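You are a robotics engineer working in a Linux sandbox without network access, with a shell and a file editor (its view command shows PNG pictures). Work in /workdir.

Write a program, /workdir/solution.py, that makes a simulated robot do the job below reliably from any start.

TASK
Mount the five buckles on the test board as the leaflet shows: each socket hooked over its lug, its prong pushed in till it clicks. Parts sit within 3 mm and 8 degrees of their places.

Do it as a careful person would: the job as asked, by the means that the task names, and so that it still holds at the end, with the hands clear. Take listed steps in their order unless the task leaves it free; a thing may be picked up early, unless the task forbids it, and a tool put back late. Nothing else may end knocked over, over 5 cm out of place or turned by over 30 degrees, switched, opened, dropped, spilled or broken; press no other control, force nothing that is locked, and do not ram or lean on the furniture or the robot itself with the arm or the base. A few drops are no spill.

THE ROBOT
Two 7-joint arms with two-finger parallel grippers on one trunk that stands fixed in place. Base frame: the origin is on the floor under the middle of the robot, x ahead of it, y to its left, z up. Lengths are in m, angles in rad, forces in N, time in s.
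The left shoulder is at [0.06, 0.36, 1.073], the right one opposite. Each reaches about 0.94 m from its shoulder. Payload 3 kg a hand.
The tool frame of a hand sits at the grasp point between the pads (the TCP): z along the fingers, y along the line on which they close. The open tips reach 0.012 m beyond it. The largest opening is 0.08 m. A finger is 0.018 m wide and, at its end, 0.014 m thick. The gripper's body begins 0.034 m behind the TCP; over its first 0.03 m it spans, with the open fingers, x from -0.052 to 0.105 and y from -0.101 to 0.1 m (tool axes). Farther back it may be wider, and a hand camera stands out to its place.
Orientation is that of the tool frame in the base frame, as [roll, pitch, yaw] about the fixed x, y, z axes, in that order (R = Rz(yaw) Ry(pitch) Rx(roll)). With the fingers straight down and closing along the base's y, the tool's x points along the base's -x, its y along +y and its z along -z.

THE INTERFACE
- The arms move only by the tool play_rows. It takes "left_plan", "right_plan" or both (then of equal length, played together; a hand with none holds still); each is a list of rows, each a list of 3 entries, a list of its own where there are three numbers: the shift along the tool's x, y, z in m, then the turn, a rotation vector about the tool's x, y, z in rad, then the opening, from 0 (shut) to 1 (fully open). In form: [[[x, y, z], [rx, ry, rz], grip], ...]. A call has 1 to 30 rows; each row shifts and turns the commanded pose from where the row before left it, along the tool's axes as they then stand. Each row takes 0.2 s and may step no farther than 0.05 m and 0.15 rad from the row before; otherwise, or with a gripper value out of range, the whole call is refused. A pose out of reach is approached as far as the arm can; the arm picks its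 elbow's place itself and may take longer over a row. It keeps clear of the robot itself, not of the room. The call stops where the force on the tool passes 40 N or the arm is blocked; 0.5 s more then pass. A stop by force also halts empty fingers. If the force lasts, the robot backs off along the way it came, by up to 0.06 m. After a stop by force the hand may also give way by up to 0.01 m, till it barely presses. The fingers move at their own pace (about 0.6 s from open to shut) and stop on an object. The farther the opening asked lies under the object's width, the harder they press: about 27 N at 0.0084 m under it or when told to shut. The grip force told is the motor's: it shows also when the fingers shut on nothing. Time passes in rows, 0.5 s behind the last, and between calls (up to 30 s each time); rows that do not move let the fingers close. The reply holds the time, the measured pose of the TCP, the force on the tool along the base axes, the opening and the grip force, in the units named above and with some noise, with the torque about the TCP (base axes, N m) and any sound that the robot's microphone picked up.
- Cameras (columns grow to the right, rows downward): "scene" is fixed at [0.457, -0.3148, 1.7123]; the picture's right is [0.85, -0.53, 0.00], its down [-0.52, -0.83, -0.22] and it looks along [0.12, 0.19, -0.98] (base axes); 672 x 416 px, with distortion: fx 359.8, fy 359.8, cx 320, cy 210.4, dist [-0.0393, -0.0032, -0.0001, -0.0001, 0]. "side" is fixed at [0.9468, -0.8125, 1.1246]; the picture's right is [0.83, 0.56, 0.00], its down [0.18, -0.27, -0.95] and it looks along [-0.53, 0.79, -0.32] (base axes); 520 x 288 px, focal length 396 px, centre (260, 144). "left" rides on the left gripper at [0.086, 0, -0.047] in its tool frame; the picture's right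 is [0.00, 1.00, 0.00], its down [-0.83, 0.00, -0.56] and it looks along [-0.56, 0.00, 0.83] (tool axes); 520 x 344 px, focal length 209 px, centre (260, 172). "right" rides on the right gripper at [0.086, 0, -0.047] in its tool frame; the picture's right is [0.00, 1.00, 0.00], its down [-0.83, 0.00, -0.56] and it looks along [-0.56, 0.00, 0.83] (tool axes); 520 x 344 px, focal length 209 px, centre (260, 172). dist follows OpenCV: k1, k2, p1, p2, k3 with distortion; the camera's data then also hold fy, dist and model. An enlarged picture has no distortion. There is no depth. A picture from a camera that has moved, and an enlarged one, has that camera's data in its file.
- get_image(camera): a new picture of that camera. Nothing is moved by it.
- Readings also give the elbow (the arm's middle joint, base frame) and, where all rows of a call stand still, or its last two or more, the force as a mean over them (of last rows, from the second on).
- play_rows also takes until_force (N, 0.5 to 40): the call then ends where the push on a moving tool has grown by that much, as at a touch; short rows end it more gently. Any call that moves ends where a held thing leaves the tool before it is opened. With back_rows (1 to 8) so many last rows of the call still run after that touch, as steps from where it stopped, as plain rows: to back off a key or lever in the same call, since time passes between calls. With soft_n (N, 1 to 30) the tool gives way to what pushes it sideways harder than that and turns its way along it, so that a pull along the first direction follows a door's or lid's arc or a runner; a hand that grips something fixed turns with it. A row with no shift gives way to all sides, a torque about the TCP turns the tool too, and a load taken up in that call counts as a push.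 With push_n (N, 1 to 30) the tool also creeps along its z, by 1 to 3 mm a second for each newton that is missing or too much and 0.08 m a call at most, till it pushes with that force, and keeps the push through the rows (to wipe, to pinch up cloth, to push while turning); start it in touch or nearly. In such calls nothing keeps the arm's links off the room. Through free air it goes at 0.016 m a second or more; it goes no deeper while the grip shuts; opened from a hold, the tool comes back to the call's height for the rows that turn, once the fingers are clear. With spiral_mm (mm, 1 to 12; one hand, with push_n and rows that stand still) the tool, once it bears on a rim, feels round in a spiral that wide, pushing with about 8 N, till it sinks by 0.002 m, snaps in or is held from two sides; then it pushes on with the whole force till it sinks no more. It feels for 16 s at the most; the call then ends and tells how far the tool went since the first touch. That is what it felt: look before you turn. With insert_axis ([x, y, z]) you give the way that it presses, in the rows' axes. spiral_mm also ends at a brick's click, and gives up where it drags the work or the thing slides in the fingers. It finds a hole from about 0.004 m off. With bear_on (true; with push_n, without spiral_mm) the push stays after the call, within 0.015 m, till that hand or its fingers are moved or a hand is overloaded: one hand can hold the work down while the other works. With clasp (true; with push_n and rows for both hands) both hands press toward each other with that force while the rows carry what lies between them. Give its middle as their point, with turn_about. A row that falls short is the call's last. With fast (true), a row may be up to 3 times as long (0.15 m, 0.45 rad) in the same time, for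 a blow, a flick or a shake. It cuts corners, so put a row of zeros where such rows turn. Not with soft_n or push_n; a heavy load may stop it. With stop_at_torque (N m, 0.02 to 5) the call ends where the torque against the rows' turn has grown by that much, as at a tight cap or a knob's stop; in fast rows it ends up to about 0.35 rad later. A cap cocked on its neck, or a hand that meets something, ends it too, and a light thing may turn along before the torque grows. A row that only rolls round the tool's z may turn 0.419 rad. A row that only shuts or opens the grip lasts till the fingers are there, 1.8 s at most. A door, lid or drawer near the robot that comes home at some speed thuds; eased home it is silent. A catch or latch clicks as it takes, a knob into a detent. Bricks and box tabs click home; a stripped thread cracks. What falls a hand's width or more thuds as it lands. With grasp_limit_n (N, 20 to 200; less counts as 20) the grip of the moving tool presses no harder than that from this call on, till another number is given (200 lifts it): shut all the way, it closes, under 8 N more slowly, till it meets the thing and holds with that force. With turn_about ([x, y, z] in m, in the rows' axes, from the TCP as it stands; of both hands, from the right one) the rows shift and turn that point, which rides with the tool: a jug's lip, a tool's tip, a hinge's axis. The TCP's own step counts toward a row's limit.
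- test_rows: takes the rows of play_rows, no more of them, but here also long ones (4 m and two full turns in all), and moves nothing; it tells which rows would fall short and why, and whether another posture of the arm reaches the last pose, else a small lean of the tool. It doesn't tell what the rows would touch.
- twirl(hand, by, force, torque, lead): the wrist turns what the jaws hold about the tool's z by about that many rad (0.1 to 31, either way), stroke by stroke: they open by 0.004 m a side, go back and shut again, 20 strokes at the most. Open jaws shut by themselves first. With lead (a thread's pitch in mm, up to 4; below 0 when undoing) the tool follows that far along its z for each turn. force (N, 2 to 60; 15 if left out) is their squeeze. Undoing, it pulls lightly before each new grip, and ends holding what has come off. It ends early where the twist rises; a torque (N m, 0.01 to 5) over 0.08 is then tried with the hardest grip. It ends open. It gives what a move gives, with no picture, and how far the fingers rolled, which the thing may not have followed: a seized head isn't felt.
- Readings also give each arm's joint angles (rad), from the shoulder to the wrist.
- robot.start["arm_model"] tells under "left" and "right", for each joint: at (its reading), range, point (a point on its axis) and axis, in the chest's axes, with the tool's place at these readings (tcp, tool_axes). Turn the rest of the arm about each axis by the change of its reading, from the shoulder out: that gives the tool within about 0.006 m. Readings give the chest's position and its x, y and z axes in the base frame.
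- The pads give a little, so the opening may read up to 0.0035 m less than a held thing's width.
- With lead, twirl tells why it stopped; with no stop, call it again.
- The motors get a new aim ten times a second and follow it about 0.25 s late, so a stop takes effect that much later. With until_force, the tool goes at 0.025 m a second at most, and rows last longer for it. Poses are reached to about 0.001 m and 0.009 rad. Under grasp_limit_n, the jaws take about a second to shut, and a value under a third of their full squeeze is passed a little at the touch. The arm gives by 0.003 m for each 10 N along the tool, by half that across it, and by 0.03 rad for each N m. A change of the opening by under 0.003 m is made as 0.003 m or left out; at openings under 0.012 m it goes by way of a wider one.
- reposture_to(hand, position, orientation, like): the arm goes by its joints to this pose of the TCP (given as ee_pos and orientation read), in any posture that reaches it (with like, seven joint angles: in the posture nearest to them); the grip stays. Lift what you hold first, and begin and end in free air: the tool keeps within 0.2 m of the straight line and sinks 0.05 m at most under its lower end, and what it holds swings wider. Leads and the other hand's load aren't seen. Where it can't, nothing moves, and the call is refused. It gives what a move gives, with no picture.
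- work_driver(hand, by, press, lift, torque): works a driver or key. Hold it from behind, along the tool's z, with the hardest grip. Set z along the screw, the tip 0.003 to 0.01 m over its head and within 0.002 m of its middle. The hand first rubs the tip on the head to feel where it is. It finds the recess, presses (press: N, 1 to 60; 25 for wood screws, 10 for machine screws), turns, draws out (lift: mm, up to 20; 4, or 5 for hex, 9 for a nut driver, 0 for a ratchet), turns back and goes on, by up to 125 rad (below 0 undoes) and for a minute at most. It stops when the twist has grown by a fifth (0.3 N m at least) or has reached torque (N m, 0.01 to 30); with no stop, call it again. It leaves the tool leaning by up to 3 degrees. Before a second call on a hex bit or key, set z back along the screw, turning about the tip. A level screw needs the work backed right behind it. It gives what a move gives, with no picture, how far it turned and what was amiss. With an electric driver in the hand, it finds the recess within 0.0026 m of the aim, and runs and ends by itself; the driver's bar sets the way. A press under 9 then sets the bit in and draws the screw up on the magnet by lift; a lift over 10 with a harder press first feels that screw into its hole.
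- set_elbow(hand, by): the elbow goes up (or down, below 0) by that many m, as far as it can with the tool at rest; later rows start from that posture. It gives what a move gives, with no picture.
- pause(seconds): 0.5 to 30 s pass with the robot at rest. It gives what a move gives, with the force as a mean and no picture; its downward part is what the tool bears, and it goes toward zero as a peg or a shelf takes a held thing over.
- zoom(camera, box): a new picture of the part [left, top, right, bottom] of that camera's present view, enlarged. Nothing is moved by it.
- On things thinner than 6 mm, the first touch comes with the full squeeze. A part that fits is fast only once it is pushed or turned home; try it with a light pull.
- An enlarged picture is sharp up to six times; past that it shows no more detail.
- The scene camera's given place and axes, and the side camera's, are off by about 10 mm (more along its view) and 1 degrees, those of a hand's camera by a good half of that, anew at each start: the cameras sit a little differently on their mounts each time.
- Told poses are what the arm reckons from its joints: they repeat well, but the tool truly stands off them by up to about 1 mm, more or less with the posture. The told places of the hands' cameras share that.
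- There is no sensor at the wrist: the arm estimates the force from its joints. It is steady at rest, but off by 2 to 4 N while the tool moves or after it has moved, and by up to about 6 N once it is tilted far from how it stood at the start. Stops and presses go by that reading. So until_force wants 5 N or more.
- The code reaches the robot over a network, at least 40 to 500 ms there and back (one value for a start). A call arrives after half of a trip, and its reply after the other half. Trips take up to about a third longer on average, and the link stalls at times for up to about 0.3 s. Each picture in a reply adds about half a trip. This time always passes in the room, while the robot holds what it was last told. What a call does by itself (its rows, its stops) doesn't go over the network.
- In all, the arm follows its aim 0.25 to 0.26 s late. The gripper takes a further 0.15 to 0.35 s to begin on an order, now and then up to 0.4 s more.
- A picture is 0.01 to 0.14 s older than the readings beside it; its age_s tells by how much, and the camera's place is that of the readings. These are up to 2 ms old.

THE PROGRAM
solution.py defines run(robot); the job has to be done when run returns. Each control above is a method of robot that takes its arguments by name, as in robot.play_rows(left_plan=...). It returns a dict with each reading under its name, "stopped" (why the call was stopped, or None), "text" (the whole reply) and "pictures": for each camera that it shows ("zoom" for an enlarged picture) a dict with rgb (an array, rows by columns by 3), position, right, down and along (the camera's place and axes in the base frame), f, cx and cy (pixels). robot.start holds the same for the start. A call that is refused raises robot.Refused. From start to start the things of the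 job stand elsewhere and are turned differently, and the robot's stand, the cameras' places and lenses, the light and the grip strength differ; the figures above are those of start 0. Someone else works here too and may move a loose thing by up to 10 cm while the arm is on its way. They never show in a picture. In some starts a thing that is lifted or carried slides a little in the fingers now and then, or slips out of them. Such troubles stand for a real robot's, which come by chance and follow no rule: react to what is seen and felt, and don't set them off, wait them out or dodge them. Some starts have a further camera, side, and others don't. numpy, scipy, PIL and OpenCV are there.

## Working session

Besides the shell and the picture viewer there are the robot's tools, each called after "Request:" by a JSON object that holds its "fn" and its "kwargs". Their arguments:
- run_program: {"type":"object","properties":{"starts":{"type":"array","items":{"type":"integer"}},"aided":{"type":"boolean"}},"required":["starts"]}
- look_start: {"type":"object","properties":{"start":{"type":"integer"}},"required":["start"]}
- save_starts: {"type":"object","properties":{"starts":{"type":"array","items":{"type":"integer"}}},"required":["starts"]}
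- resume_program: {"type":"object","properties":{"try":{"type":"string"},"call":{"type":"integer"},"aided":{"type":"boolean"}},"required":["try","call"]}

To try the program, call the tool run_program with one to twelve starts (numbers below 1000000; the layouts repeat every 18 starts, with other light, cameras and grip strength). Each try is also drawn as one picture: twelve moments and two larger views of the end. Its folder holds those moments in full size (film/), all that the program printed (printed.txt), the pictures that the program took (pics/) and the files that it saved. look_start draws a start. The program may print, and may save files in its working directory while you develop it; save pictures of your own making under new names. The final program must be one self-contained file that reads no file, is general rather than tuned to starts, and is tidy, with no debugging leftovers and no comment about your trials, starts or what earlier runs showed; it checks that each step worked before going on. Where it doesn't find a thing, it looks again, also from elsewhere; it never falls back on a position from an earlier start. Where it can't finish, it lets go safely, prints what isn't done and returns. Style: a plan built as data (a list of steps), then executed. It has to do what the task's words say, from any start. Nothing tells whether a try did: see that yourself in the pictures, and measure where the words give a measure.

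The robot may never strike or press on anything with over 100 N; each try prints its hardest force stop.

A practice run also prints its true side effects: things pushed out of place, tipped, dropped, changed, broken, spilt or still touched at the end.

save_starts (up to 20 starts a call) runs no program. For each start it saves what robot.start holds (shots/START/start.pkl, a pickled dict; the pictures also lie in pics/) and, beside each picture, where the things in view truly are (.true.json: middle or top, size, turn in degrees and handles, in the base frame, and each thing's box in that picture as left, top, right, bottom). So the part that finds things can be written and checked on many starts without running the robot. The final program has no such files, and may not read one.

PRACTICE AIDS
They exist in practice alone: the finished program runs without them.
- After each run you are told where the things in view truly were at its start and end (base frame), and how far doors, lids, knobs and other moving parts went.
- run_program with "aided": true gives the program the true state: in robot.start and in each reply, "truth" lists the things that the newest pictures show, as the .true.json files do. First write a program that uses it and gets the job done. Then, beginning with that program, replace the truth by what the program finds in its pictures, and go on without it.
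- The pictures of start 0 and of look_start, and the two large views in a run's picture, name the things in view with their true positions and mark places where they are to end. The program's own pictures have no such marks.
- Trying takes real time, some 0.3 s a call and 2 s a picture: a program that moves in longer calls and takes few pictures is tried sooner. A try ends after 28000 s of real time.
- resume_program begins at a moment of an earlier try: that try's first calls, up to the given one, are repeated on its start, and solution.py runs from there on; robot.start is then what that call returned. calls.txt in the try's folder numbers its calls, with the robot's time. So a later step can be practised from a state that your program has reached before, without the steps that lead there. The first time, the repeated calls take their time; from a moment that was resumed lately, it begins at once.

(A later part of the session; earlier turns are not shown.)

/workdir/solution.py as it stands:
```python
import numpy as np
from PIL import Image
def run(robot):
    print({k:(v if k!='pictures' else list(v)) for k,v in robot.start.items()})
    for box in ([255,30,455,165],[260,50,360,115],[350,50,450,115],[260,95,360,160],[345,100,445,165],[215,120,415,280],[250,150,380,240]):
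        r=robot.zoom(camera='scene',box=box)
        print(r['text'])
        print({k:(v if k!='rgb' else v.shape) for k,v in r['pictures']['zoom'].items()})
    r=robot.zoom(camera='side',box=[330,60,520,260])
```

View /workdir/tmp/a.png

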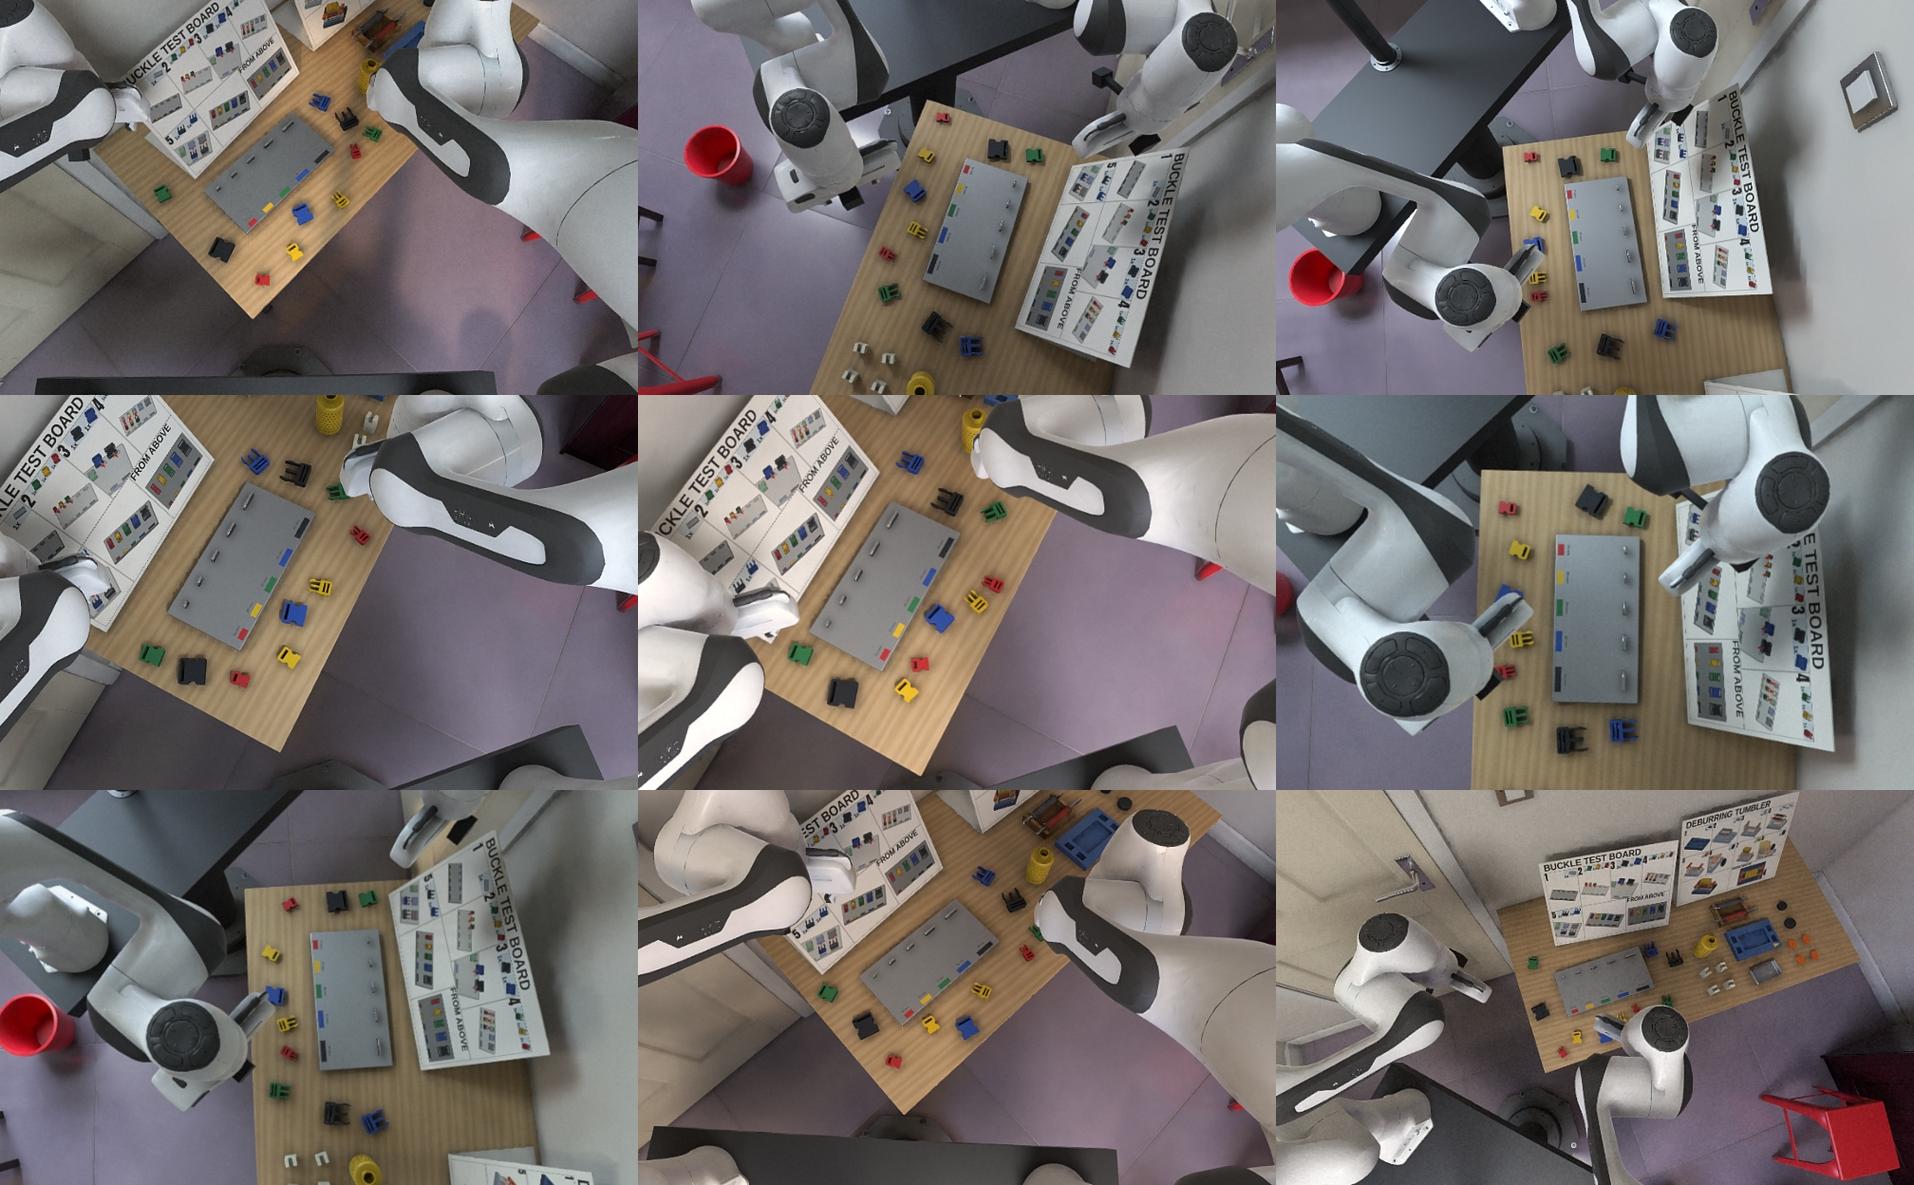

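View /workdir/tmp/b.png

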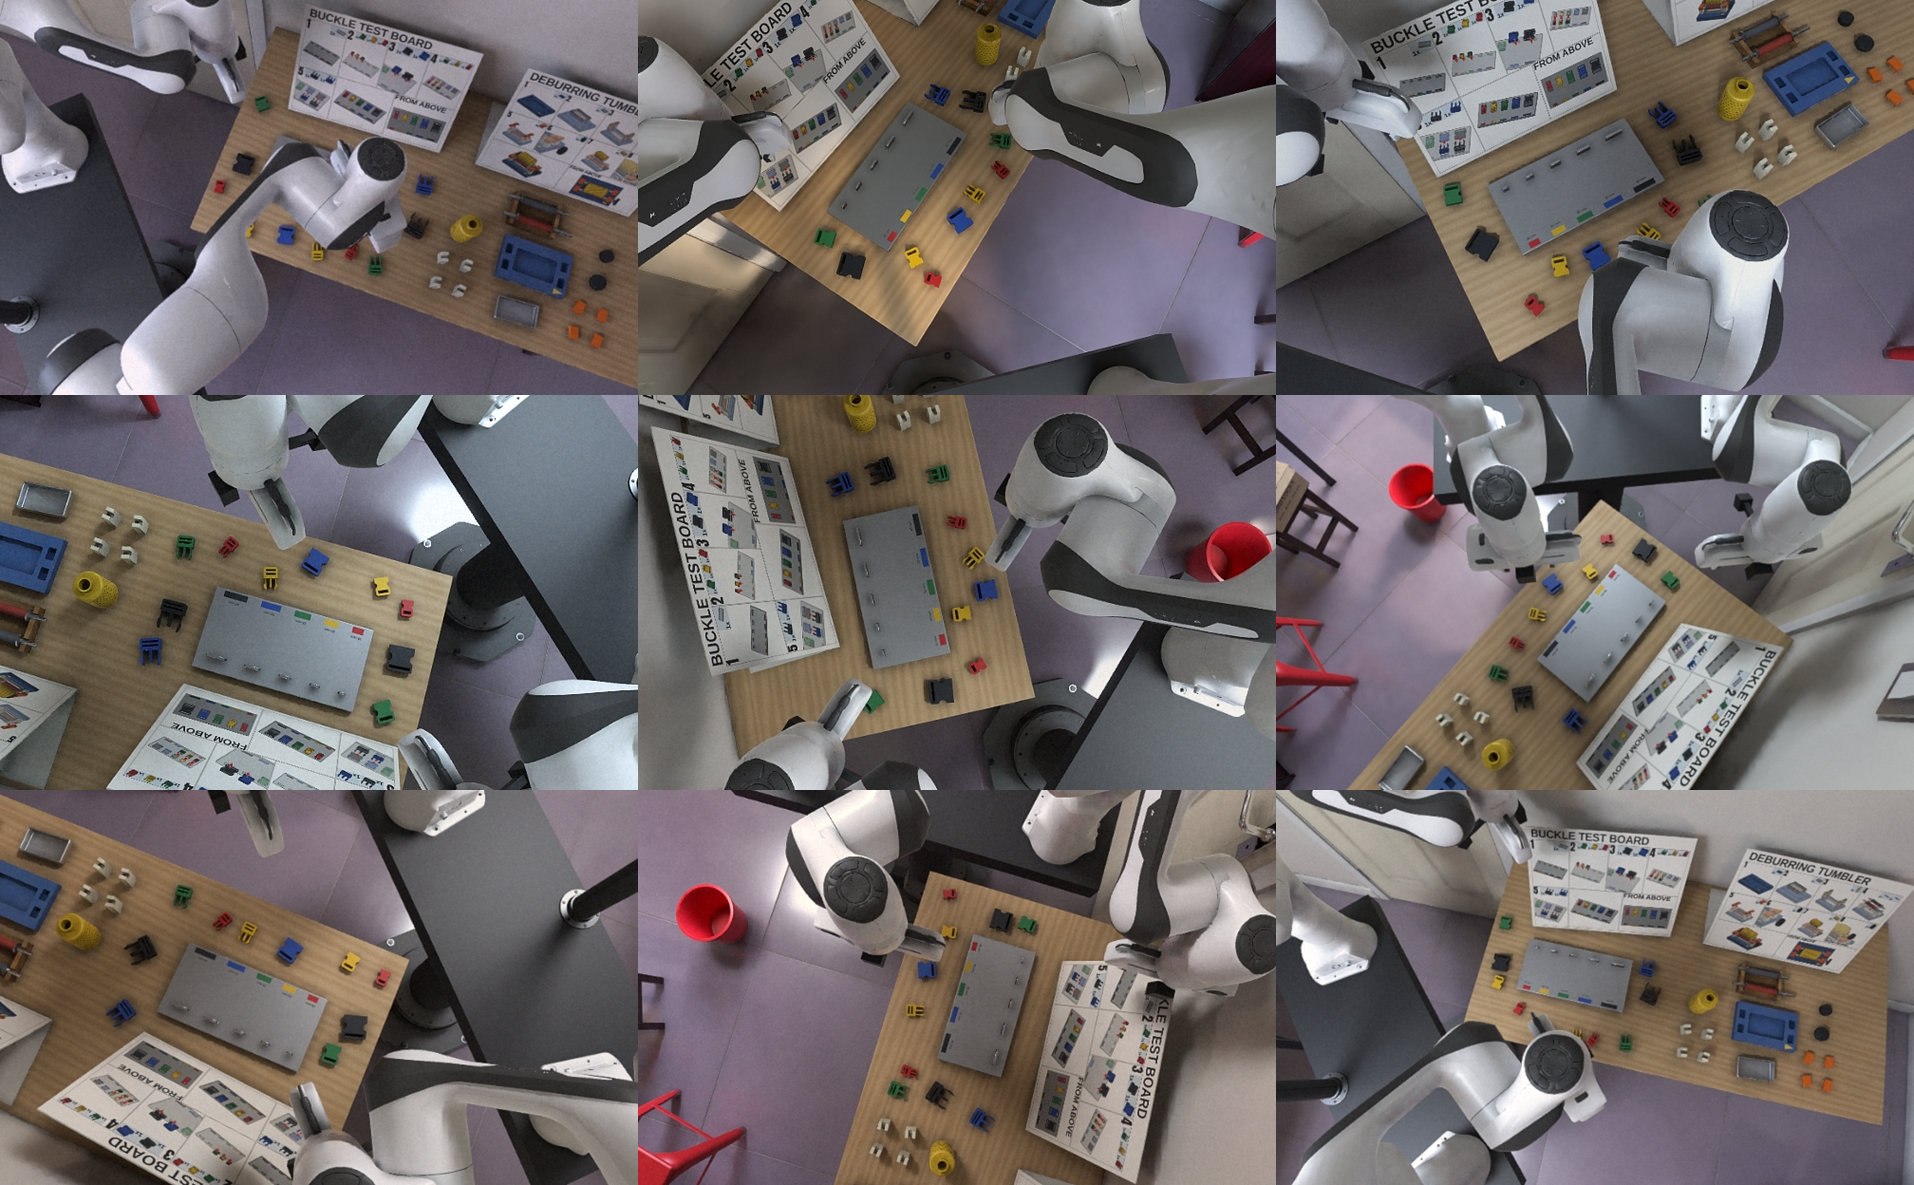

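```bash
cd /workdir; cat > lay.py <<'E'
import json,glob,pickle,numpy as np
for s in range(18):
    T={}
    for f in glob.glob(f'shots/{s}/pics/*.true.json'):
        for t in json.load(open(f))['things']:
            T[(t['name'],tuple(t['centre']))]=t
    st=pickle.load(open(f'shots/{s}/start.pkl','rb'))
    print('---',s,list(st['pictures']),st['left_ee_pos'],st['right_ee_pos'],st['left_orientation'],st['right_orientation'], np.round(st['pictures']['scene']['position'],2),st['pictures']['scene']['f'],st['pictures']['right']['f'],st['pictures']['right']['rgb'].shape)
    for t in sorted(T.values(),key=lambda t:(t['name'],t.get('size',[0]))):
        if t['name'].startswith('buckle') or t['name'] in('leaflet','test board'):
            print('  ',t['name'][-6:],t['size'],t['centre'],t['yaw'],t['tilt'])
    print('  others',sorted(set(t['name'] for t in T.values())))
E
python3 lay.py > tmp/lay.txt; sed -n 14,45p tmp/lay.txt; grep -E '^(---)' tmp/lay.txt; grep -E 'board \[' tmp/lay.txt; grep eaflet\ \\[ tmp/lay.txt
```

```text
  others ['bearing block', 'buckle prong', 'buckle socket', 'door lever', 'leaflet', 'test board']
--- 1 ['scene', 'right', 'left', 'side'] [0.6212, 0.2821, 1.0134] [0.6166, -0.2989, 1.0442] [3.141, 0.0, -3.142] [3.142, 0.0, -3.14] [ 0.23 -0.09  1.68] 425.8 208.8 (344, 520, 3)
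    prong [0.023, 0.011, 0.041] [0.704, -0.227, 0.726] -78.0 90
    prong [0.028, 0.012, 0.044] [0.569, -0.18, 0.726] -51.0 90
    prong [0.033, 0.012, 0.048] [0.755, -0.275, 0.726] -29.0 90
    prong [0.04, 0.013, 0.052] [0.855, -0.139, 0.726] -24.0 90
    prong [0.048, 0.014, 0.058] [0.801, -0.209, 0.727] -63.0 90
   socket [0.023, 0.011, 0.032] [0.372, 0.009, 0.726] -3.0 90
   socket [0.028, 0.012, 0.036] [0.437, -0.066, 0.726] -56.0 90
   socket [0.033, 0.012, 0.039] [0.593, 0.265, 0.726] -60.0 90
   socket [0.04, 0.013, 0.043] [0.533, -0.086, 0.726] -63.0 90
   socket [0.048, 0.014, 0.048] [0.446, 0.108, 0.727] -24.0 90
   eaflet [0.42, 0.193, 0.265] [0.854, 0.124, 0.853] -40.0 0
  others ['bearing block', 'buckle prong', 'buckle socket', 'leaflet', 'tumbler barrel']
--- 2 ['scene', 'right', 'left', 'side'] [0.5846, 0.1044, 1.0084] [0.4528, -0.3667, 0.975] [-3.141, 0.0, 3.141] [3.142, 0.0, 3.142] [ 0.73 -0.32  1.71] 439.5 208.8 (344, 520, 3)
    prong [0.023, 0.011, 0.041] [0.546, -0.364, 0.726] -54.0 90
    prong [0.028, 0.012, 0.044] [0.525, -0.278, 0.726] -52.0 90
    prong [0.033, 0.012, 0.048] [0.626, -0.396, 0.726] -6.0 90
    prong [0.04, 0.013, 0.052] [0.812, -0.279, 0.726] -23.0 90
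    prong [0.048, 0.014, 0.058] [0.743, -0.331, 0.727] -61.0 90
   socket [0.023, 0.011, 0.032] [0.284, -0.096, 0.726] -30.0 90
   socket [0.028, 0.012, 0.036] [0.36, -0.178, 0.726] -62.0 90
   socket [0.033, 0.012, 0.039] [0.477, 0.065, 0.726] -25.0 90
   socket [0.04, 0.013, 0.043] [0.433, -0.243, 0.726] -75.0 90
   socket [0.048, 0.014, 0.048] [0.423, -0.01, 0.727] -31.0 90
   eaflet [0.42, 0.193, 0.265] [0.753, 0.045, 0.853] -49.0 0
    board [0.316, 0.16, 0.032] [0.58, -0.148, 0.736] -45.0 0
  others ['bearing block', 'buckle prong', 'buckle socket', 'door lever', 'leaflet', 'test board']
--- 3 ['scene', 'right', 'left', 'side'] [0.5562, 0.2034, 0.9609] [0.5391, -0.2618, 0.9633] [-3.141, 0.0, 3.14] [3.141, 0.003, 3.142] [ 0.64 -0.17  1.75] 433.2 208.8 (344, 520, 3)
    prong [0.023, 0.011, 0.041] [0.57, -0.244, 0.726] -46.0 90
    prong [0.028, 0.012, 0.044] [0.539, -0.211, 0.726] -46.0 90
    prong [0.033, 0.012, 0.048] [0.688, -0.318, 0.726] -24.0 90
--- 0 ['scene', 'right', 'left', 'side'] [0.5822, 0.2111, 1.0152] [0.4307, -0.2945, 1.017] [-3.142, 0.0, -3.141] [3.141, -0.002, -3.141] [ 0.46 -0.31  1.71] 359.8 208.8 (344, 520, 3)
--- 1 ['scene', 'right', 'left', 'side'] [0.6212, 0.2821, 1.0134] [0.6166, -0.2989, 1.0442] [3.141, 0.0, -3.142] [3.142, 0.0, -3.14] [ 0.23 -0.09  1.68] 425.8 208.8 (344, 520, 3)
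--- 2 ['scene', 'right', 'left', 'side'] [0.5846, 0.1044, 1.0084] [0.4528, -0.3667, 0.975] [-3.141, 0.0, 3.141] [3.142, 0.0, 3.142] [ 0.73 -0.32  1.71] 439.5 208.8 (344, 520, 3)
--- 3 ['scene', 'right', 'left', 'side'] [0.5562, 0.2034, 0.9609] [0.5391, -0.2618, 0.9633] [-3.141, 0.0, 3.14] [3.141, 0.003, 3.142] [ 0.64 -0.17  1.75] 433.2 208.8 (344, 520, 3)
--- 4 ['scene', 'right', 'left', 'side'] [0.5783, 0.2784, 0.9601] [0.5909, -0.2673, 0.9996] [-3.141, 0.0, 3.141] [3.141, 0.0, 3.142] [ 0.28 -0.01  1.67] 530.2 208.8 (344, 520, 3)
--- 5 ['scene', 'right', 'left', 'side'] [0.4629, 0.1468, 0.9704] [0.5817, -0.3416, 1.0024] [3.142, 0.0, -3.142] [-3.141, 0.0, 3.141] [ 0.19 -0.08  1.69] 549.9 208.8 (344, 520, 3)
--- 6 ['scene', 'right', 'left', 'side'] [0.6108, 0.033, 0.9853] [0.4976, -0.3127, 1.0195] [-3.141, 0.0, 3.141] [-3.142, 0.0, 3.142] [ 0.56 -0.19  1.69] 544.7 208.8 (344, 520, 3)
--- 7 ['scene', 'right', 'left', 'side'] [0.5457, 0.1891, 1.0519] [0.5347, -0.2993, 1.0077] [3.142, 0.0, 3.141] [3.141, 0.002, -3.142] [ 0.64 -0.24  1.71] 466.7 208.8 (344, 520, 3)
--- 8 ['scene', 'right', 'left', 'side'] [0.5606, 0.1355, 1.0392] [0.5486, -0.3648, 0.9776] [3.142, 0.0, -3.142] [-3.141, 0.0, 3.141] [ 0.19 -0.12  1.66] 433.7 208.8 (344, 520, 3)
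--- 9 ['scene', 'right', 'left', 'side'] [0.474, 0.2832, 1.052] [0.5347, -0.148, 1.0089] [-3.14, 0.0, -3.138] [-3.142, 0.0, -3.141] [ 0.44 -0.05  1.73] 316.8 208.8 (344, 520, 3)
--- 10 ['scene', 'right', 'left', 'side'] [0.5104, 0.2407, 1.0113] [0.6277, -0.1622, 1.0685] [3.141, 0.0, -3.141] [-3.142, 0.0, -3.142] [ 0.42 -0.34  2.06] 563.4 208.8 (344, 520, 3)
--- 11 ['scene', 'right', 'left', 'side'] [0.5973, 0.2064, 0.9619] [0.5545, -0.3045, 0.9789] [-3.142, 0.0, -3.142] [3.141, 0.0, 3.141] [ 0.24 -0.06  1.65] 461.1 208.8 (344, 520, 3)
--- 12 ['scene', 'right', 'left', 'side'] [0.4985, 0.1624, 1.0507] [0.4233, -0.3282, 0.9799] [3.14, -0.002, 3.142] [3.142, 0.0, -3.141] [ 0.26 -0.22  1.7 ] 543.0 208.8 (344, 520, 3)
--- 13 ['scene', 'right', 'left', 'side'] [0.5734, 0.2161, 1.0423] [0.582, -0.2497, 1.0633] [3.142, 0.0, 3.14] [3.142, 0.0, 3.141] [0.65 0.01 1.72] 541.3 208.8 (344, 520, 3)
--- 14 ['scene', 'right', 'left', 'side'] [0.5688, 0.1041, 1.0194] [0.5036, -0.3336, 0.9981] [-3.142, 0.0, 3.142] [-3.142, 0.0, 3.142] [ 0.51 -0.1   1.73] 520.7 208.8 (344, 520, 3)
--- 15 ['scene', 'right', 'left', 'side'] [0.5123, 0.1882, 0.9725] [0.4728, -0.2218, 0.9638] [3.142, 0.0, -3.142] [3.141, 0.0, 3.141] [ 0.72 -0.13  1.68] 411.5 208.8 (344, 520, 3)
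--- 16 ['scene', 'right', 'left', 'side'] [0.524, 0.207, 0.9978] [0.4394, -0.2997, 1.0428] [3.141, 0.002, 3.14] [-3.142, -0.002, 3.141] [0.52 0.08 1.7 ] 495.2 208.8 (344, 520, 3)
--- 17 ['scene', 'right', 'left', 'side'] [0.3909, 0.5461, 0.9934] [0.4793, 0.0751, 1.0335] [-3.142, -0.002, 3.14] [-3.14, -0.002, -3.14] [0.6  0.21 1.75] 446.5 208.8 (344, 520, 3)
    board [0.316, 0.16, 0.032] [0.58, -0.078, 0.736] -45.0 0
    board [0.316, 0.16, 0.032] [0.58, -0.148, 0.736] -45.0 0
    board [0.316, 0.16, 0.032] [0.615, -0.042, 0.736] -45.0 0
    board [0.316, 0.16, 0.032] [0.651, -0.007, 0.736] -45.0 0
    board [0.316, 0.16, 0.032] [0.58, -0.078, 0.736] -45.0 0
    board [0.316, 0.16, 0.032] [0.58, -0.148, 0.736] -45.0 0
    board [0.316, 0.16, 0.032] [0.615, -0.042, 0.736] -45.0 0
    board [0.316, 0.16, 0.032] [0.721, -0.007, 0.736] -45.0 0
    board [0.316, 0.16, 0.032] [0.651, -0.007, 0.736] -45.0 0
    board [0.316, 0.16, 0.032] [0.615, -0.042, 0.736] -45.0 0
    board [0.316, 0.16, 0.032] [0.615, -0.113, 0.736] -45.0 0
    board [0.316, 0.16, 0.032] [0.651, -0.078, 0.736] -45.0 0
    board [0.316, 0.16, 0.032] [0.651, -0.148, 0.736] -45.0 0
    board [0.316, 0.16, 0.032] [0.58, -0.078, 0.736] -45.0 0
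    board [0.316, 0.16, 0.032] [0.58, -0.078, 0.736] -45.0 0
    board [0.316, 0.16, 0.032] [0.515, 0.305, 0.736] 0.0 0
   eaflet [0.42, 0.193, 0.265] [0.778, 0.075, 0.853] -37.0 0
   eaflet [0.42, 0.193, 0.265] [0.854, 0.124, 0.853] -40.0 0
   eaflet [0.42, 0.193, 0.265] [0.753, 0.045, 0.853] -49.0 0
   eaflet [0.42, 0.193, 0.265] [0.744, 0.156, 0.853] -49.0 0
   eaflet [0.42, 0.193, 0.265] [0.814, 0.204, 0.853] -44.0 0
   eaflet [0.42, 0.193, 0.265] [0.743, 0.088, 0.853] -44.0 0
   eaflet [0.42, 0.193, 0.265] [0.749, 0.05, 0.853] -41.0 0
   eaflet [0.42, 0.193, 0.265] [0.744, 0.148, 0.853] -41.0 0
   eaflet [0.42, 0.193, 0.265] [0.75, 0.114, 0.853] -41.0 0
   eaflet [0.42, 0.193, 0.265] [0.868, 0.151, 0.853] -42.0 0
   eaflet [0.42, 0.193, 0.265] [0.796, 0.13, 0.853] -49.0 0
   eaflet [0.42, 0.193, 0.265] [0.769, 0.08, 0.853] -45.0 0
   eaflet [0.42, 0.193, 0.265] [0.77, 0.106, 0.853] -46.0 0
   eaflet [0.42, 0.193, 0.265] [0.902, -0.046, 0.853] -41.0 0
   eaflet [0.42, 0.193, 0.265] [0.799, 0.042, 0.853] -45.0 0
   eaflet [0.42, 0.193, 0.265] [0.722, 0.117, 0.853] -49.0 0
   eaflet [0.42, 0.193, 0.265] [0.561, 0.563, 0.853] 3.0 0
```

```bash
cd /workdir; cat > lay2.py <<'E'
import json,glob,pickle,numpy as np
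SH={'L':np.array([.06,.36]),'R':np.array([.06,-.36])}
for s in range(18):
    T={}
    for f in glob.glob(f'shots/{s}/pics/*.true.json'):
        for t in json.load(open(f))['things']:
            T[(t['name'],tuple(t['centre']))]=t
    b=[t for t in T.values() if t['name']=='test board']
    def d(p): return '%.2f/%.2f'%(np.linalg.norm(np.array(p[:2])-SH['L']),np.linalg.norm(np.array(p[:2])-SH['R']))
    print('---',s, b[0]['centre'] if b else None)
    for n in('socket','prong'):
        print('   ',n,'  '.join(d(t['centre'])+'(%d)'%t['yaw'] for t in sorted(T.values(),key=lambda t:t.get('size',[0])) if t['name']=='buckle '+n))
    if b:
        b=b[0];a=np.radians(b['yaw']);R=np.array([[np.cos(a),-np.sin(a)],[np.sin(a),np.cos(a)]])
        print('    lugs  ','  '.join(d(b['centre'][:2]+R@[u,0.04]) for u in(-.132,-.078,-.019,.047,.12)))
        l=[t for t in T.values() if t['name']=='leaflet']
        if l: print('    leaflet',np.round(R.T@(np.array(l[0]['centre'][:2])-b['centre'][:2]),3),l[0]['yaw']-b['yaw'])
E
python3 lay2.py; python3 - <<'E'
import pickle
s=pickle.load(open('/workdir/shots/0/start.pkl','rb'))
print(s['arm_model']); print(s.keys()); print({k:v for k,v in s['pictures']['scene'].items() if k!='rgb'})
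E
```

```text
--- 0 [0.58, -0.078, 0.736]
    socket 0.55/0.43(-62)  0.46/0.50(-51)  0.46/0.69(-42)  0.64/0.40(-62)  0.45/0.56(-42)
    prong 0.78/0.47(-64)  0.73/0.44(-42)  0.87/0.54(-35)  0.89/0.74(-49)  0.91/0.69(-57)
    lugs   0.55/0.61  0.61/0.61  0.67/0.63  0.73/0.64  0.80/0.67
    leaflet [0.032 0.248] 8.0
--- 1 None
    socket 0.47/0.48(-3)  0.57/0.48(-56)  0.54/0.82(-60)  0.65/0.55(-63)  0.46/0.61(-24)
    prong 0.87/0.66(-78)  0.74/0.54(-51)  0.94/0.70(-29)  0.94/0.83(-24)  0.93/0.76(-63)
--- 2 [0.58, -0.148, 0.736]
    socket 0.51/0.35(-30)  0.62/0.35(-62)  0.51/0.60(-25)  0.71/0.39(-75)  0.52/0.50(-31)
    prong 0.87/0.49(-54)  0.79/0.47(-52)  0.94/0.57(-6)  0.99/0.76(-23)  0.97/0.68(-61)
    lugs   0.60/0.56  0.65/0.57  0.71/0.59  0.78/0.62  0.85/0.65
    leaflet [-0.014  0.259] -4.0
--- 3 [0.615, -0.042, 0.736]
    socket 0.44/0.47(-48)  0.59/0.47(-84)  0.48/0.66(-53)  0.67/0.47(-40)  0.47/0.56(-40)
    prong 0.79/0.52(-46)  0.75/0.50(-46)  0.92/0.63(-24)  0.93/0.83(-72)  0.93/0.73(-70)
    lugs   0.56/0.66  0.62/0.66  0.67/0.67  0.74/0.69  0.81/0.72
    leaflet [-0.049  0.231] -4.0
--- 4 [0.651, -0.007, 0.736]
    socket 0.48/0.56(-36)  0.55/0.50(-52)  0.49/0.74(-36)  0.63/0.54(-30)  0.47/0.65(-19)
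    prong 0.84/0.59(-64)  0.70/0.55(-31)  0.91/0.69(-8)  0.92/0.85(-62)  0.92/0.78(-36)
    lugs   0.58/0.71  0.63/0.71  0.69/0.72  0.75/0.74  0.82/0.76
    leaflet [-0.034  0.264] 1.0
--- 5 [0.58, -0.078, 0.736]
    socket 0.57/0.43(-10)  0.52/0.43(-61)  0.49/0.64(-35)  0.66/0.47(-59)  0.45/0.53(-24)
    prong 0.78/0.46(-44)  0.73/0.45(-63)  0.91/0.60(7)  0.95/0.79(-43)  0.89/0.67(-43)
    lugs   0.55/0.61  0.61/0.61  0.67/0.63  0.73/0.64  0.80/0.67
    leaflet [-0.002  0.233] 1.0
--- 6 [0.58, -0.148, 0.736]
    socket 0.54/0.34(-51)  0.62/0.38(-65)  0.54/0.59(-59)  0.71/0.40(-67)  0.50/0.50(-75)
    prong 0.85/0.47(-34)  0.78/0.46(-36)  0.92/0.55(-34)  0.94/0.72(-40)  0.96/0.65(-41)
    lugs   0.60/0.56  0.65/0.57  0.71/0.59  0.78/0.62  0.85/0.65
    leaflet [-0.021  0.26 ] 4.0
--- 7 [0.615, -0.042, 0.736]
    socket 0.44/0.50(-18)  0.57/0.45(-77)  0.47/0.69(-32)  0.66/0.47(-56)  0.45/0.61(-42)
    prong 0.79/0.55(-77)  0.73/0.52(-29)  0.88/0.58(-55)  0.96/0.78(-25)  0.93/0.71(-52)
    lugs   0.56/0.66  0.62/0.66  0.67/0.67  0.74/0.69  0.81/0.72
    leaflet [-0.043  0.226] 4.0
--- 8 None
    socket 0.46/0.44(-14)  0.57/0.45(-53)  0.47/0.67(-22)  0.64/0.40(-57)  0.46/0.55(-60)
    prong 0.87/0.55(-57)  0.72/0.47(-23)  0.93/0.61(-45)  0.95/0.78(-30)  0.95/0.70(-63)
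--- 9 [0.721, -0.007, 0.736]
    socket 0.52/0.53(-30)  0.58/0.57(-55)  0.62/0.86(-66)  0.67/0.56(-49)  0.52/0.68(-36)
    prong 0.80/0.65(-32)  0.74/0.61(-48)  0.91/0.70(-61)  0.96/0.88(-48)  1.01/0.86(-47)
    lugs   0.64/0.76  0.69/0.77  0.75/0.78  0.81/0.80  0.88/0.83
--- 10 [0.651, -0.007, 0.736]
    socket 0.43/0.57(-35)  0.53/0.48(-44)  0.54/0.82(-5)  0.63/0.51(-33)  0.48/0.64(-43)
    prong 0.80/0.59(-54)  0.72/0.53(-24)  0.86/0.62(-29)  0.95/0.86(-38)  0.94/0.77(-54)
    lugs   0.58/0.71  0.63/0.71  0.69/0.72  0.75/0.74  0.82/0.76
    leaflet [0.042 0.265] 3.0
--- 11 [0.615, -0.042, 0.736]
    socket 0.53/0.43(-31)  0.54/0.49(-78)  0.50/0.67(-26)  0.66/0.47(-67)  0.46/0.59(-25)
    prong 0.81/0.52(-59)  0.73/0.50(-47)  0.87/0.59(-22)  0.90/0.76(-41)  0.92/0.70(-24)
    lugs   0.56/0.66  0.62/0.66  0.67/0.67  0.74/0.69  0.81/0.72
    leaflet [0.006 0.25 ] -4.0
--- 12 [0.615, -0.113, 0.736]
    socket 0.56/0.40(-26)  0.63/0.45(-61)  0.53/0.67(-62)  0.70/0.46(-43)  0.51/0.54(-12)
    prong 0.87/0.56(-28)  0.81/0.50(-27)  0.94/0.58(-44)  0.97/0.77(-34)  0.96/0.69(-57)
    lugs   0.60/0.61  0.66/0.62  0.71/0.64  0.78/0.66  0.85/0.69
    leaflet [-0.028  0.245] 0.0
--- 13 [0.651, -0.078, 0.736]
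    socket 0.52/0.48(-37)  0.58/0.45(-21)  0.54/0.68(-14)  0.72/0.48(-63)  0.51/0.58(-40)
    prong 0.89/0.59(-71)  0.79/0.57(-29)  0.97/0.67(-35)  0.99/0.83(-26)  0.96/0.76(-44)
    lugs   0.61/0.66  0.67/0.67  0.72/0.69  0.79/0.71  0.86/0.74
    leaflet [-0.046  0.214] -1.0
--- 14 [0.651, -0.148, 0.736]
    socket 0.58/0.44(-28)  0.69/0.48(-48)  0.58/0.67(-20)  0.74/0.45(-47)  0.55/0.52(-52)
    prong 0.89/0.56(-70)  0.81/0.49(-13)  1.00/0.65(-45)  1.02/0.82(-35)  1.03/0.75(-37)
    lugs   0.65/0.62  0.71/0.64  0.76/0.66  0.83/0.68  0.90/0.72
    leaflet [0.105 0.25 ] 4.0
--- 15 [0.58, -0.078, 0.736]
    socket 0.48/0.43(1)  0.58/0.45(-60)  0.48/0.62(-54)  0.67/0.42(-57)  0.44/0.53(-42)
    prong 0.84/0.53(-35)  0.75/0.48(-18)  0.92/0.60(-24)  0.90/0.75(-45)  0.93/0.67(-86)
    lugs   0.55/0.61  0.61/0.61  0.67/0.63  0.73/0.64  0.80/0.67
    leaflet [0.07 0.24] 0.0
--- 16 [0.58, -0.078, 0.736]
    socket 0.44/0.41(-47)  0.52/0.39(-53)  0.48/0.59(-41)  0.64/0.44(-58)  0.45/0.52(-28)
    prong 0.80/0.51(-71)  0.74/0.48(-49)  0.90/0.56(-38)  0.92/0.79(-75)  0.93/0.69(-84)
    lugs   0.55/0.61  0.61/0.61  0.67/0.63  0.73/0.64  0.80/0.67
    leaflet [-0.037  0.238] -4.0
--- 17 [0.515, 0.305, 0.736]
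    socket 0.31/0.54(23)  0.36/0.61(8)  0.23/0.74(-6)  0.47/0.65(20)  0.26/0.69(-1)
    prong 0.69/0.85(-1)  0.56/0.72(14)  0.74/0.88(-3)  0.72/1.03(-15)  0.70/0.93(-17)
    lugs   0.32/0.78  0.38/0.80  0.44/0.83  0.50/0.87  0.58/0.91
    leaflet [0.046 0.258] 3.0
{'left': {'at': [0.19495, 0.048, 0.0836, 2.16159, -0.00541, 0.93235, 0.28187], 'range': [[-2.86234, 2.86234], [-1.72788, 1.72788], [-2.86234, 2.86234], [0.10472, 3.03687], [-2.86234, 2.86234], [-0.57596, 3.12414], [-3.64774, 2.07694]], 'point': [[0.06, 0.36, 0.0], [0.06, 0.36, 0.0], [0.0749, 0.3571, 0.3156], [0.1541, 0.3344, 0.3117], [0.4976, 0.2354, 0.149], [0.4976, 0.2354, 0.149], [0.5822, 0.211, 0.042]], 'axis': [[0.0, 0.0, -1.0], [0.1938, 0.981, 0.0], [-0.0471, 0.0093, -0.9989], [0.275, 0.9614, -0.004], [-0.7713, 0.2231, 0.5961], [0.2781, 0.9606, 0.0003], [0.0, -0.0003, 1.0]], 'slides': [False, False, False, False, False, False, False], 'tcp': [0.5822, 0.211, -0.058], 'tool_axes': [[-1.0, -0.0002, 0.0], [-0.0002, 1.0, 0.0003], [0.0, 0.0003, -1.0]]}, 'right': {'at': [0.08273, -0.46112, 0.09215, 2.68536, 0.05201, 0.91752, 0.13422], 'range': [[-2.86234, 2.86234], [-1.72788, 1.72788], [-2.86234, 2.86234], [0.10472, 3.03687], [-2.86234, 2.86234], [-0.57596, 3.12414], [-3.64774, 2.07694]], 'point': [[0.06, -0.36, 0.0], [0.06, -0.36, 0.0], [-0.0801, -0.3716, 0.283], [-0.0074, -0.358, 0.3196], [0.3436, -0.3064, 0.1511], [0.3436, -0.3064, 0.1511], [0.4307, -0.2947, 0.044]], 'axis': [[0.0, 0.0, 1.0], [-0.0826, 0.9966, 0.0], [-0.4434, -0.0368, 0.8956], [-0.1644, 0.9856, -0.0409], [0.7862, 0.1058, -0.6088], [-0.1332, 0.9911, 0.0003], [-0.0012, 0.0001, -1.0]], 'slides': [False, False, False, False, False, False, False], 'tcp': [0.4306, -0.2947, -0.056], 'tool_axes': [[-1.0, 0.0006, 0.0012], [0.0006, 1.0, 0.0001], [-0.0012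, 0.0001, -1.0]]}}
dict_keys(['stopped', 'text', 'time', 'left_ee_pos', 'left_orientation', 'left_ft_force', 'left_moment', 'left_opening', 'left_gripper_force', 'left_joint angles', 'left_elbow', 'right_ee_pos', 'right_orientation', 'right_ft_force', 'right_moment', 'right_opening', 'right_gripper_force', 'right_joint angles', 'right_elbow', 'chest position', 'chest axes', 'pictures', 'arm_model'])
{'position': array([ 0.457 , -0.3148,  1.7123]), 'right': array([ 0.8479, -0.5301,  0.    ]), 'down': array([-0.5169, -0.8268, -0.2218]), 'along': array([ 0.1176,  0.1881, -0.9751]), 'f': 359.8, 'cx': 320.0, 'cy': 210.4, 'fy': 359.8, 'dist': array([-0.0393, -0.0032, -0.0001, -0.0001,  0.    ]), 'model': 'radial', 'age_s': 0.137}
```

Request:
{"fn": "look_start", "kwargs": {"start": 9}}

```text
time: 0.0
left_ee_pos: [0.474, 0.2832, 1.052]
left_orientation: [-3.14, 0.0, -3.138]
left_ft_force: [0.0, 0.0, 0.0]
left_moment: [0.0, 0.0, 0.0]
left_opening: 0.0799
left_gripper_force: 0.0
left_joint angles: [0.073, -0.363, 0.105, 2.505, 0.045, 0.998, 0.15]
left_elbow: [0.0241, 0.3541, 1.3982]
right_ee_pos: [0.5347, -0.148, 1.0089]
right_orientation: [-3.142, 0.0, -3.141]
right_ft_force: [0.0, 0.0, 0.0]
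right_moment: [0.0, 0.0, 0.0]
right_opening: 0.0799
right_gripper_force: 0.0
right_joint angles: [0.332, -0.009, 0.089, 2.25, 0.0, 0.901, 0.421]
right_elbow: [0.133, -0.3269, 1.3898]
chest position: [-0.0001, 0.0, 1.0732]
chest axes: [[1.0, 0.0, 0.0], [0.0, 1.0, 0.0], [0.0, 0.0, 1.0]]
pictures: runs/003_start9/pics/000_scene.png, runs/003_start9/pics/000_right.png, runs/003_start9/pics/000_left.png, runs/003_start9/pics/000_side.png
```

```bash
cd /workdir; cat > lib0.py <<'E'
import numpy as np, pickle
from scipy.spatial.transform import Rotation as Rot
def pose_of(r,h):
    return np.array(r[h+'_ee_pos']),Rot.from_euler('xyz',r[h+'_orientation']).as_matrix()
def down(phi,tilt=0,roll=0):
    # phi: heading in which the camera looks; tilt>0: the fingers point forward
    R0=np.diag([-1.,1,-1])
    return (Rot.from_euler('z',phi)*Rot.from_euler('y',-tilt)*Rot.from_euler('x',roll)).as_matrix()@R0
class Bot:
    def __init__(s,robot):
        s.r=robot; s.last=robot.start; s.grip={'left':1,'right':1}; s.shots=[]
    def rows(s,h,p,R,grip=None,step=0.04,turn=0.12):
        p0,R0=pose_of(s.last,h)
        w=Rot.from_matrix(R0.T@R).as_rotvec()
        n=int(max(1,np.ceil(np.linalg.norm(p-p0)/step),np.ceil(np.linalg.norm(w)/turn)))
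        g=s.grip[h] if grip is None else grip
        rows=[];Rc=R0
        for i in range(n):
            rows.append([(Rc.T@(p-p0)/n).tolist(),(w/n).tolist(),g]); Rc=Rc@Rot.from_rotvec(w/n).as_matrix()
        return rows
    def go(s,h,p,R,grip=None,step=0.04,turn=0.12,still=0,**kw):
        p=np.array(p,float)
        rows=s.rows(h,p,R,grip,step,turn)
        if grip is not None: s.grip[h]=grip
        rows+= [[[0,0,0],[0,0,0],s.grip[h]]]*still
        for i in range(0,len(rows),30):
            s.last=s.r.play_rows(**{h+'_plan':rows[i:i+30]},**kw)
        q,Q=pose_of(s.last,h)
        print('go',h,np.round(p,4),'err mm',np.round((q-p)*1e3,1),'deg',np.round(np.degrees(Rot.from_matrix(Q@R.T).as_rotvec()),2),'F',s.last[h+'_ft_force'],'open',s.last[h+'_opening'],s.last[h+'_gripper_force'],s.last['stopped'],'t',s.last['time'])
        return s.last
    def shot(s,cam,box=None,tag=''):
        r=s.r.get_image(camera=cam) if box is None else s.r.zoom(camera=cam,box=[int(b) for b in box])
        pic=dict(list(r['pictures'].values())[0]); pic['tag']=tag; pic['cam']=cam
        pic['state']={k:v for k,v in s.last.items() if k not in('pictures','text')}
        pic['reply']={k:v for k,v in r.items() if k not in('pictures',)}
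        s.shots.append(pic); return pic
    def zoom_at(s,h,P,times=6,tag=''):
        p,R=pose_of(s.last,h)
        c=R.T@(np.array(P)-p)-[0.086,0,-0.047]
        z=c@[-0.561,0,0.828]; u=260+208.8*c[1]/z; v=172+208.8*(c@[-0.828,0,-0.561])/z
        w,hh=260/times,172/times
        u=np.clip(u,w,520-w);v=np.clip(v,hh,344-hh)
        return s.shot(h,[u-w,v-hh,u+w,v+hh],tag)
    def save(s,name='shots.pkl'):
        pickle.dump(s.shots,open(name,'wb'))
E
cat > e1.py <<'E'
def run(robot):
    b=Bot(robot); h='right'
    T=robot.start['truth']
    bd=[t for t in T if t['name']=='test board'][0]
    c=np.array(bd['centre']); a=np.radians(bd['yaw']); U=np.array([np.cos(a),np.sin(a),0]); V=np.array([-np.sin(a),np.cos(a),0]); Z=np.array([0,0,1.])
    phi=a+np.pi/2
    b.go('left',[0.35,0.35,1.05],down(0))
    r=b.go(h,c-0.05*V+0.15*Z,down(phi))
    print(r['text']); print(r.keys(), list(r['pictures']))
    p=b.shot(h); print(p['reply'])
    b.go(h,c-0.05*V+0.15*Z,down(phi),still=2)
    b.go(h,c-0.05*V+0.15*Z,down(phi),still=2)
    b.shot('scene'); b.shot('side')
    b.go(h,c+0.02*V+0.03*Z+0.047*U,down(phi))
    p=b.shot(h)
    p=b.zoom_at(h,c+0.06*V+0.047*U,3); print(p['reply'],{k:v for k,v in p.items() if k not in('rgb','state','reply')})
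    b.zoom_at(h,c+0.06*V+0.047*U,6)
    b.shot(h,[100,200,420,344])
    b.shot('side',[200,80,400,250])
    t=robot.test_rows(right_plan=[[[-0.4,0,0],[0,0,0],1]]); print(t)
    t=robot.test_rows(right_plan=[[[0,0,0],[0,0,1.0],1]]*4); print(t)
    t=robot.test_rows(right_plan=[[[0,0,0],[0,0,-1.0],1]]*4); print(t)
    t=robot.test_rows(left_plan=[[[0,0,0],[0,0,0.25],1]]*16); print(t)
    t=robot.test_rows(left_plan=[[[0,0,0],[0,0,-0.25],1]]*16); print(t)
    b.save()
E
cat lib0.py e1.py > solution.py
```

```text
(no output)
```

Request:
{"fn": "run_program", "kwargs": {"starts": [0], "aided": true}}

```text
start 0: the program ran to its end; ended at 9 s after 18 calls; force stops 0; side effects: none; picture: runs/004_start0/film.png
truly, at the start (base frame, m): buckle socket middle [0.389, -0.078, 0.726], turned -62.0 degrees; buckle socket middle [0.376, 0.024, 0.726], turned -51.0 degrees; buckle socket middle [0.486, 0.178, 0.726], turned -42.0 degrees; buckle socket middle [0.417, -0.171, 0.726], turned -62.0 degrees; buckle socket middle [0.413, 0.073, 0.727], turned -42.0 degrees; buckle prong middle [0.524, -0.265, 0.726], turned -64.0 degrees; buckle prong middle [0.485, -0.233, 0.726], turned -42.0 degrees; buckle prong middle [0.596, -0.322, 0.726], turned -35.0 degrees; buckle prong middle [0.775, -0.172, 0.726], turned -49.0 degrees; buckle prong middle [0.737, -0.243, 0.727], turned -57.0 degrees; leaflet middle [0.778, 0.075, 0.853], turned -37.0 degrees; door lever middle [0.538, 0.554, 1.021], turned to -0.0 degrees (shut 0.0, open 40.0); test board middle [0.58, -0.078, 0.736], turned -45.0 degrees; bearing block middle [0.711, -0.428, 0.743], turned -39.0 degrees; bearing block middle [0.757, -0.382, 0.743], turned -31.0 degrees
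truly, at the end (base frame, m): buckle socket middle [0.389, -0.078, 0.726], turned -62.0 degrees; buckle socket middle [0.376, 0.024, 0.726], turned -51.0 degrees; buckle socket middle [0.486, 0.178, 0.726], turned -42.0 degrees; buckle socket middle [0.417, -0.171, 0.726], turned -62.0 degrees; buckle socket middle [0.413, 0.073, 0.727], turned -42.0 degrees; buckle prong middle [0.524, -0.265, 0.726], turned -64.0 degrees; buckle prong middle [0.485, -0.233, 0.726], turned -42.0 degrees; buckle prong middle [0.596, -0.322, 0.726], turned -35.0 degrees; buckle prong middle [0.775, -0.172, 0.726], turned -49.0 degrees; buckle prong middle [0.737, -0.243, 0.727], turned -57.0 degrees; test board middle [0.58, -0.078, 0.736], turned -45.0 degrees; leaflet middle [0.778, 0.075, 0.853], turned -37.0 degrees; door lever middle [0.538, 0.554, 1.021], turned to -0.0 degrees (shut 0.0, open 40.0); bearing block middle [0.757, -0.382, 0.743], turned -31.0 degrees; tumbler barrel middle [0.838, -0.343, 0.769], turned 135.0 degrees; bearing block middle [0.711, -0.428, 0.743], turned -39.0 degrees
truly, parts that move: door lever turns from 0 (shut) to 40 (open) degrees: -0 at the start, -0 to -0 on the way, -0 at the end; door turns from 0 (shut) to 100 (open) degrees: 0 at the start, 0 to 0 on the way, 0 at the end
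; short by 0.001 m and 0.192 rad; another posture of the arm reaches the last pose)', 'truth': [{'name': 'buckle socket', 'centre': [0.389, -0.078, 0.726], 'size': [0.023, 0.011, 0.032], 'yaw': -62.0, 'tilt': 90, 'foot_top_z': [0.72, 0.731]}, {'name': 'buckle socket', 'centre': [0.376, 0.024, 0.726], 'size': [0.028, 0.012, 0.036], 'yaw': -51.0, 'tilt': 90, 'foot_top_z': [0.72, 0.732]}, {'name': 'buckle socket', 'centre': [0.486, 0.178, 0.726], 'size': [0.033, 0.012, 0.039], 'yaw': -42.0, 'tilt': 90, 'foot_top_z': [0.72, 0.732]}, {'name': 'buckle socket', 'centre': [0.417, -0.171, 0.726], 'size': [0.04, 0.013, 0.043], 'yaw': -62.0, 'tilt': 90, 'foot_top_z': [0.72, 0.733]}, {'name': 'buckle socket', 'centre': [0.413, 0.073, 0.727], 'size': [0.048, 0.014, 0.048], 'yaw': -42.0, 'tilt': 90, 'foot_top_z': [0.72, 0.734]}, {'name': 'buckle prong', 'centre': [0.524, -0.265, 0.726], 'size': [0.023, 0.011, 0.041], 'yaw': -64.0, 'tilt': 90, 'foot_top_z': [0.72, 0.731]}, {'name': 'buckle prong', 'centre': [0.485, -0.233, 0.726], 'size': [0.028, 0.012, 0.044], 'yaw': -42.0, 'tilt': 90, 'foot_top_z': [0.72, 0.732]}, {'name': 'buckle prong', 'centre': [0.596, -0.322, 0.726], 'size': [0.033, 0.012, 0.048], 'yaw': -35.0, 'tilt': 90, 'foot_top_z': [0.72, 0.732]}, {'name': 'buckle prong', 'centre': [0.775, -0.172, 0.726], 'size': [0.04, 0.013, 0.052], 'yaw': -49.0, 'tilt': 90, 'foot_top_z': [0.72, 0.733]}, {'name': 'buckle prong', 'centre': [0.737, -0.243, 0.727], 'size': [0.048, 0.014, 0.058], 'yaw': -57.0, 'tilt': 90, 'foot_top_z': [0.72, 0.734]}, {'name': 'test board', 'centre': [0.58, -0.078, 0.736], 'size': [0.316, 0.16, 0.032], 'yaw': -45.0, 'tilt': 0, 'foot_top_z': [0.72, 0.752]}, {'name': 'leaflet', 'centre': [0.778, 0.075, 0.853], 'size': [0.42, 0.193, 0.265], 'yaw': -37.0, 'tilt':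 0, 'foot_top_z': [0.72, 0.985]}, {'name': 'door lever', 'centre': [0.538, 0.554, 1.021], 'handles': [[0.461, 0.52, 1.022]], 'moves': 'turns', 'axis': [-0.71, -0.71, 0.0], 'pivot': [0.552, 0.512, 1.02], 'now': -0.0, 'shut_open': [0.0, 40.0]}, {'name': 'bearing block', 'centre': [0.757, -0.382, 0.743], 'size': [0.016, 0.024, 0.046], 'yaw': -31.0, 'tilt': 0, 'foot_top_z': [0.72, 0.766]}, {'name': 'tumbler barrel', 'centre': [0.838, -0.343, 0.769], 'size': [0.056, 0.056, 0.098], 'yaw': 135.0, 'tilt': 0, 'foot_top_z': [0.72, 0.817]}, {'name': 'bearing block', 'centre': [0.711, -0.428, 0.743], 'size': [0.016, 0.024, 0.046], 'yaw': -39.0, 'tilt': 0, 'foot_top_z': [0.72, 0.766]}], 'pictures': {}}
```

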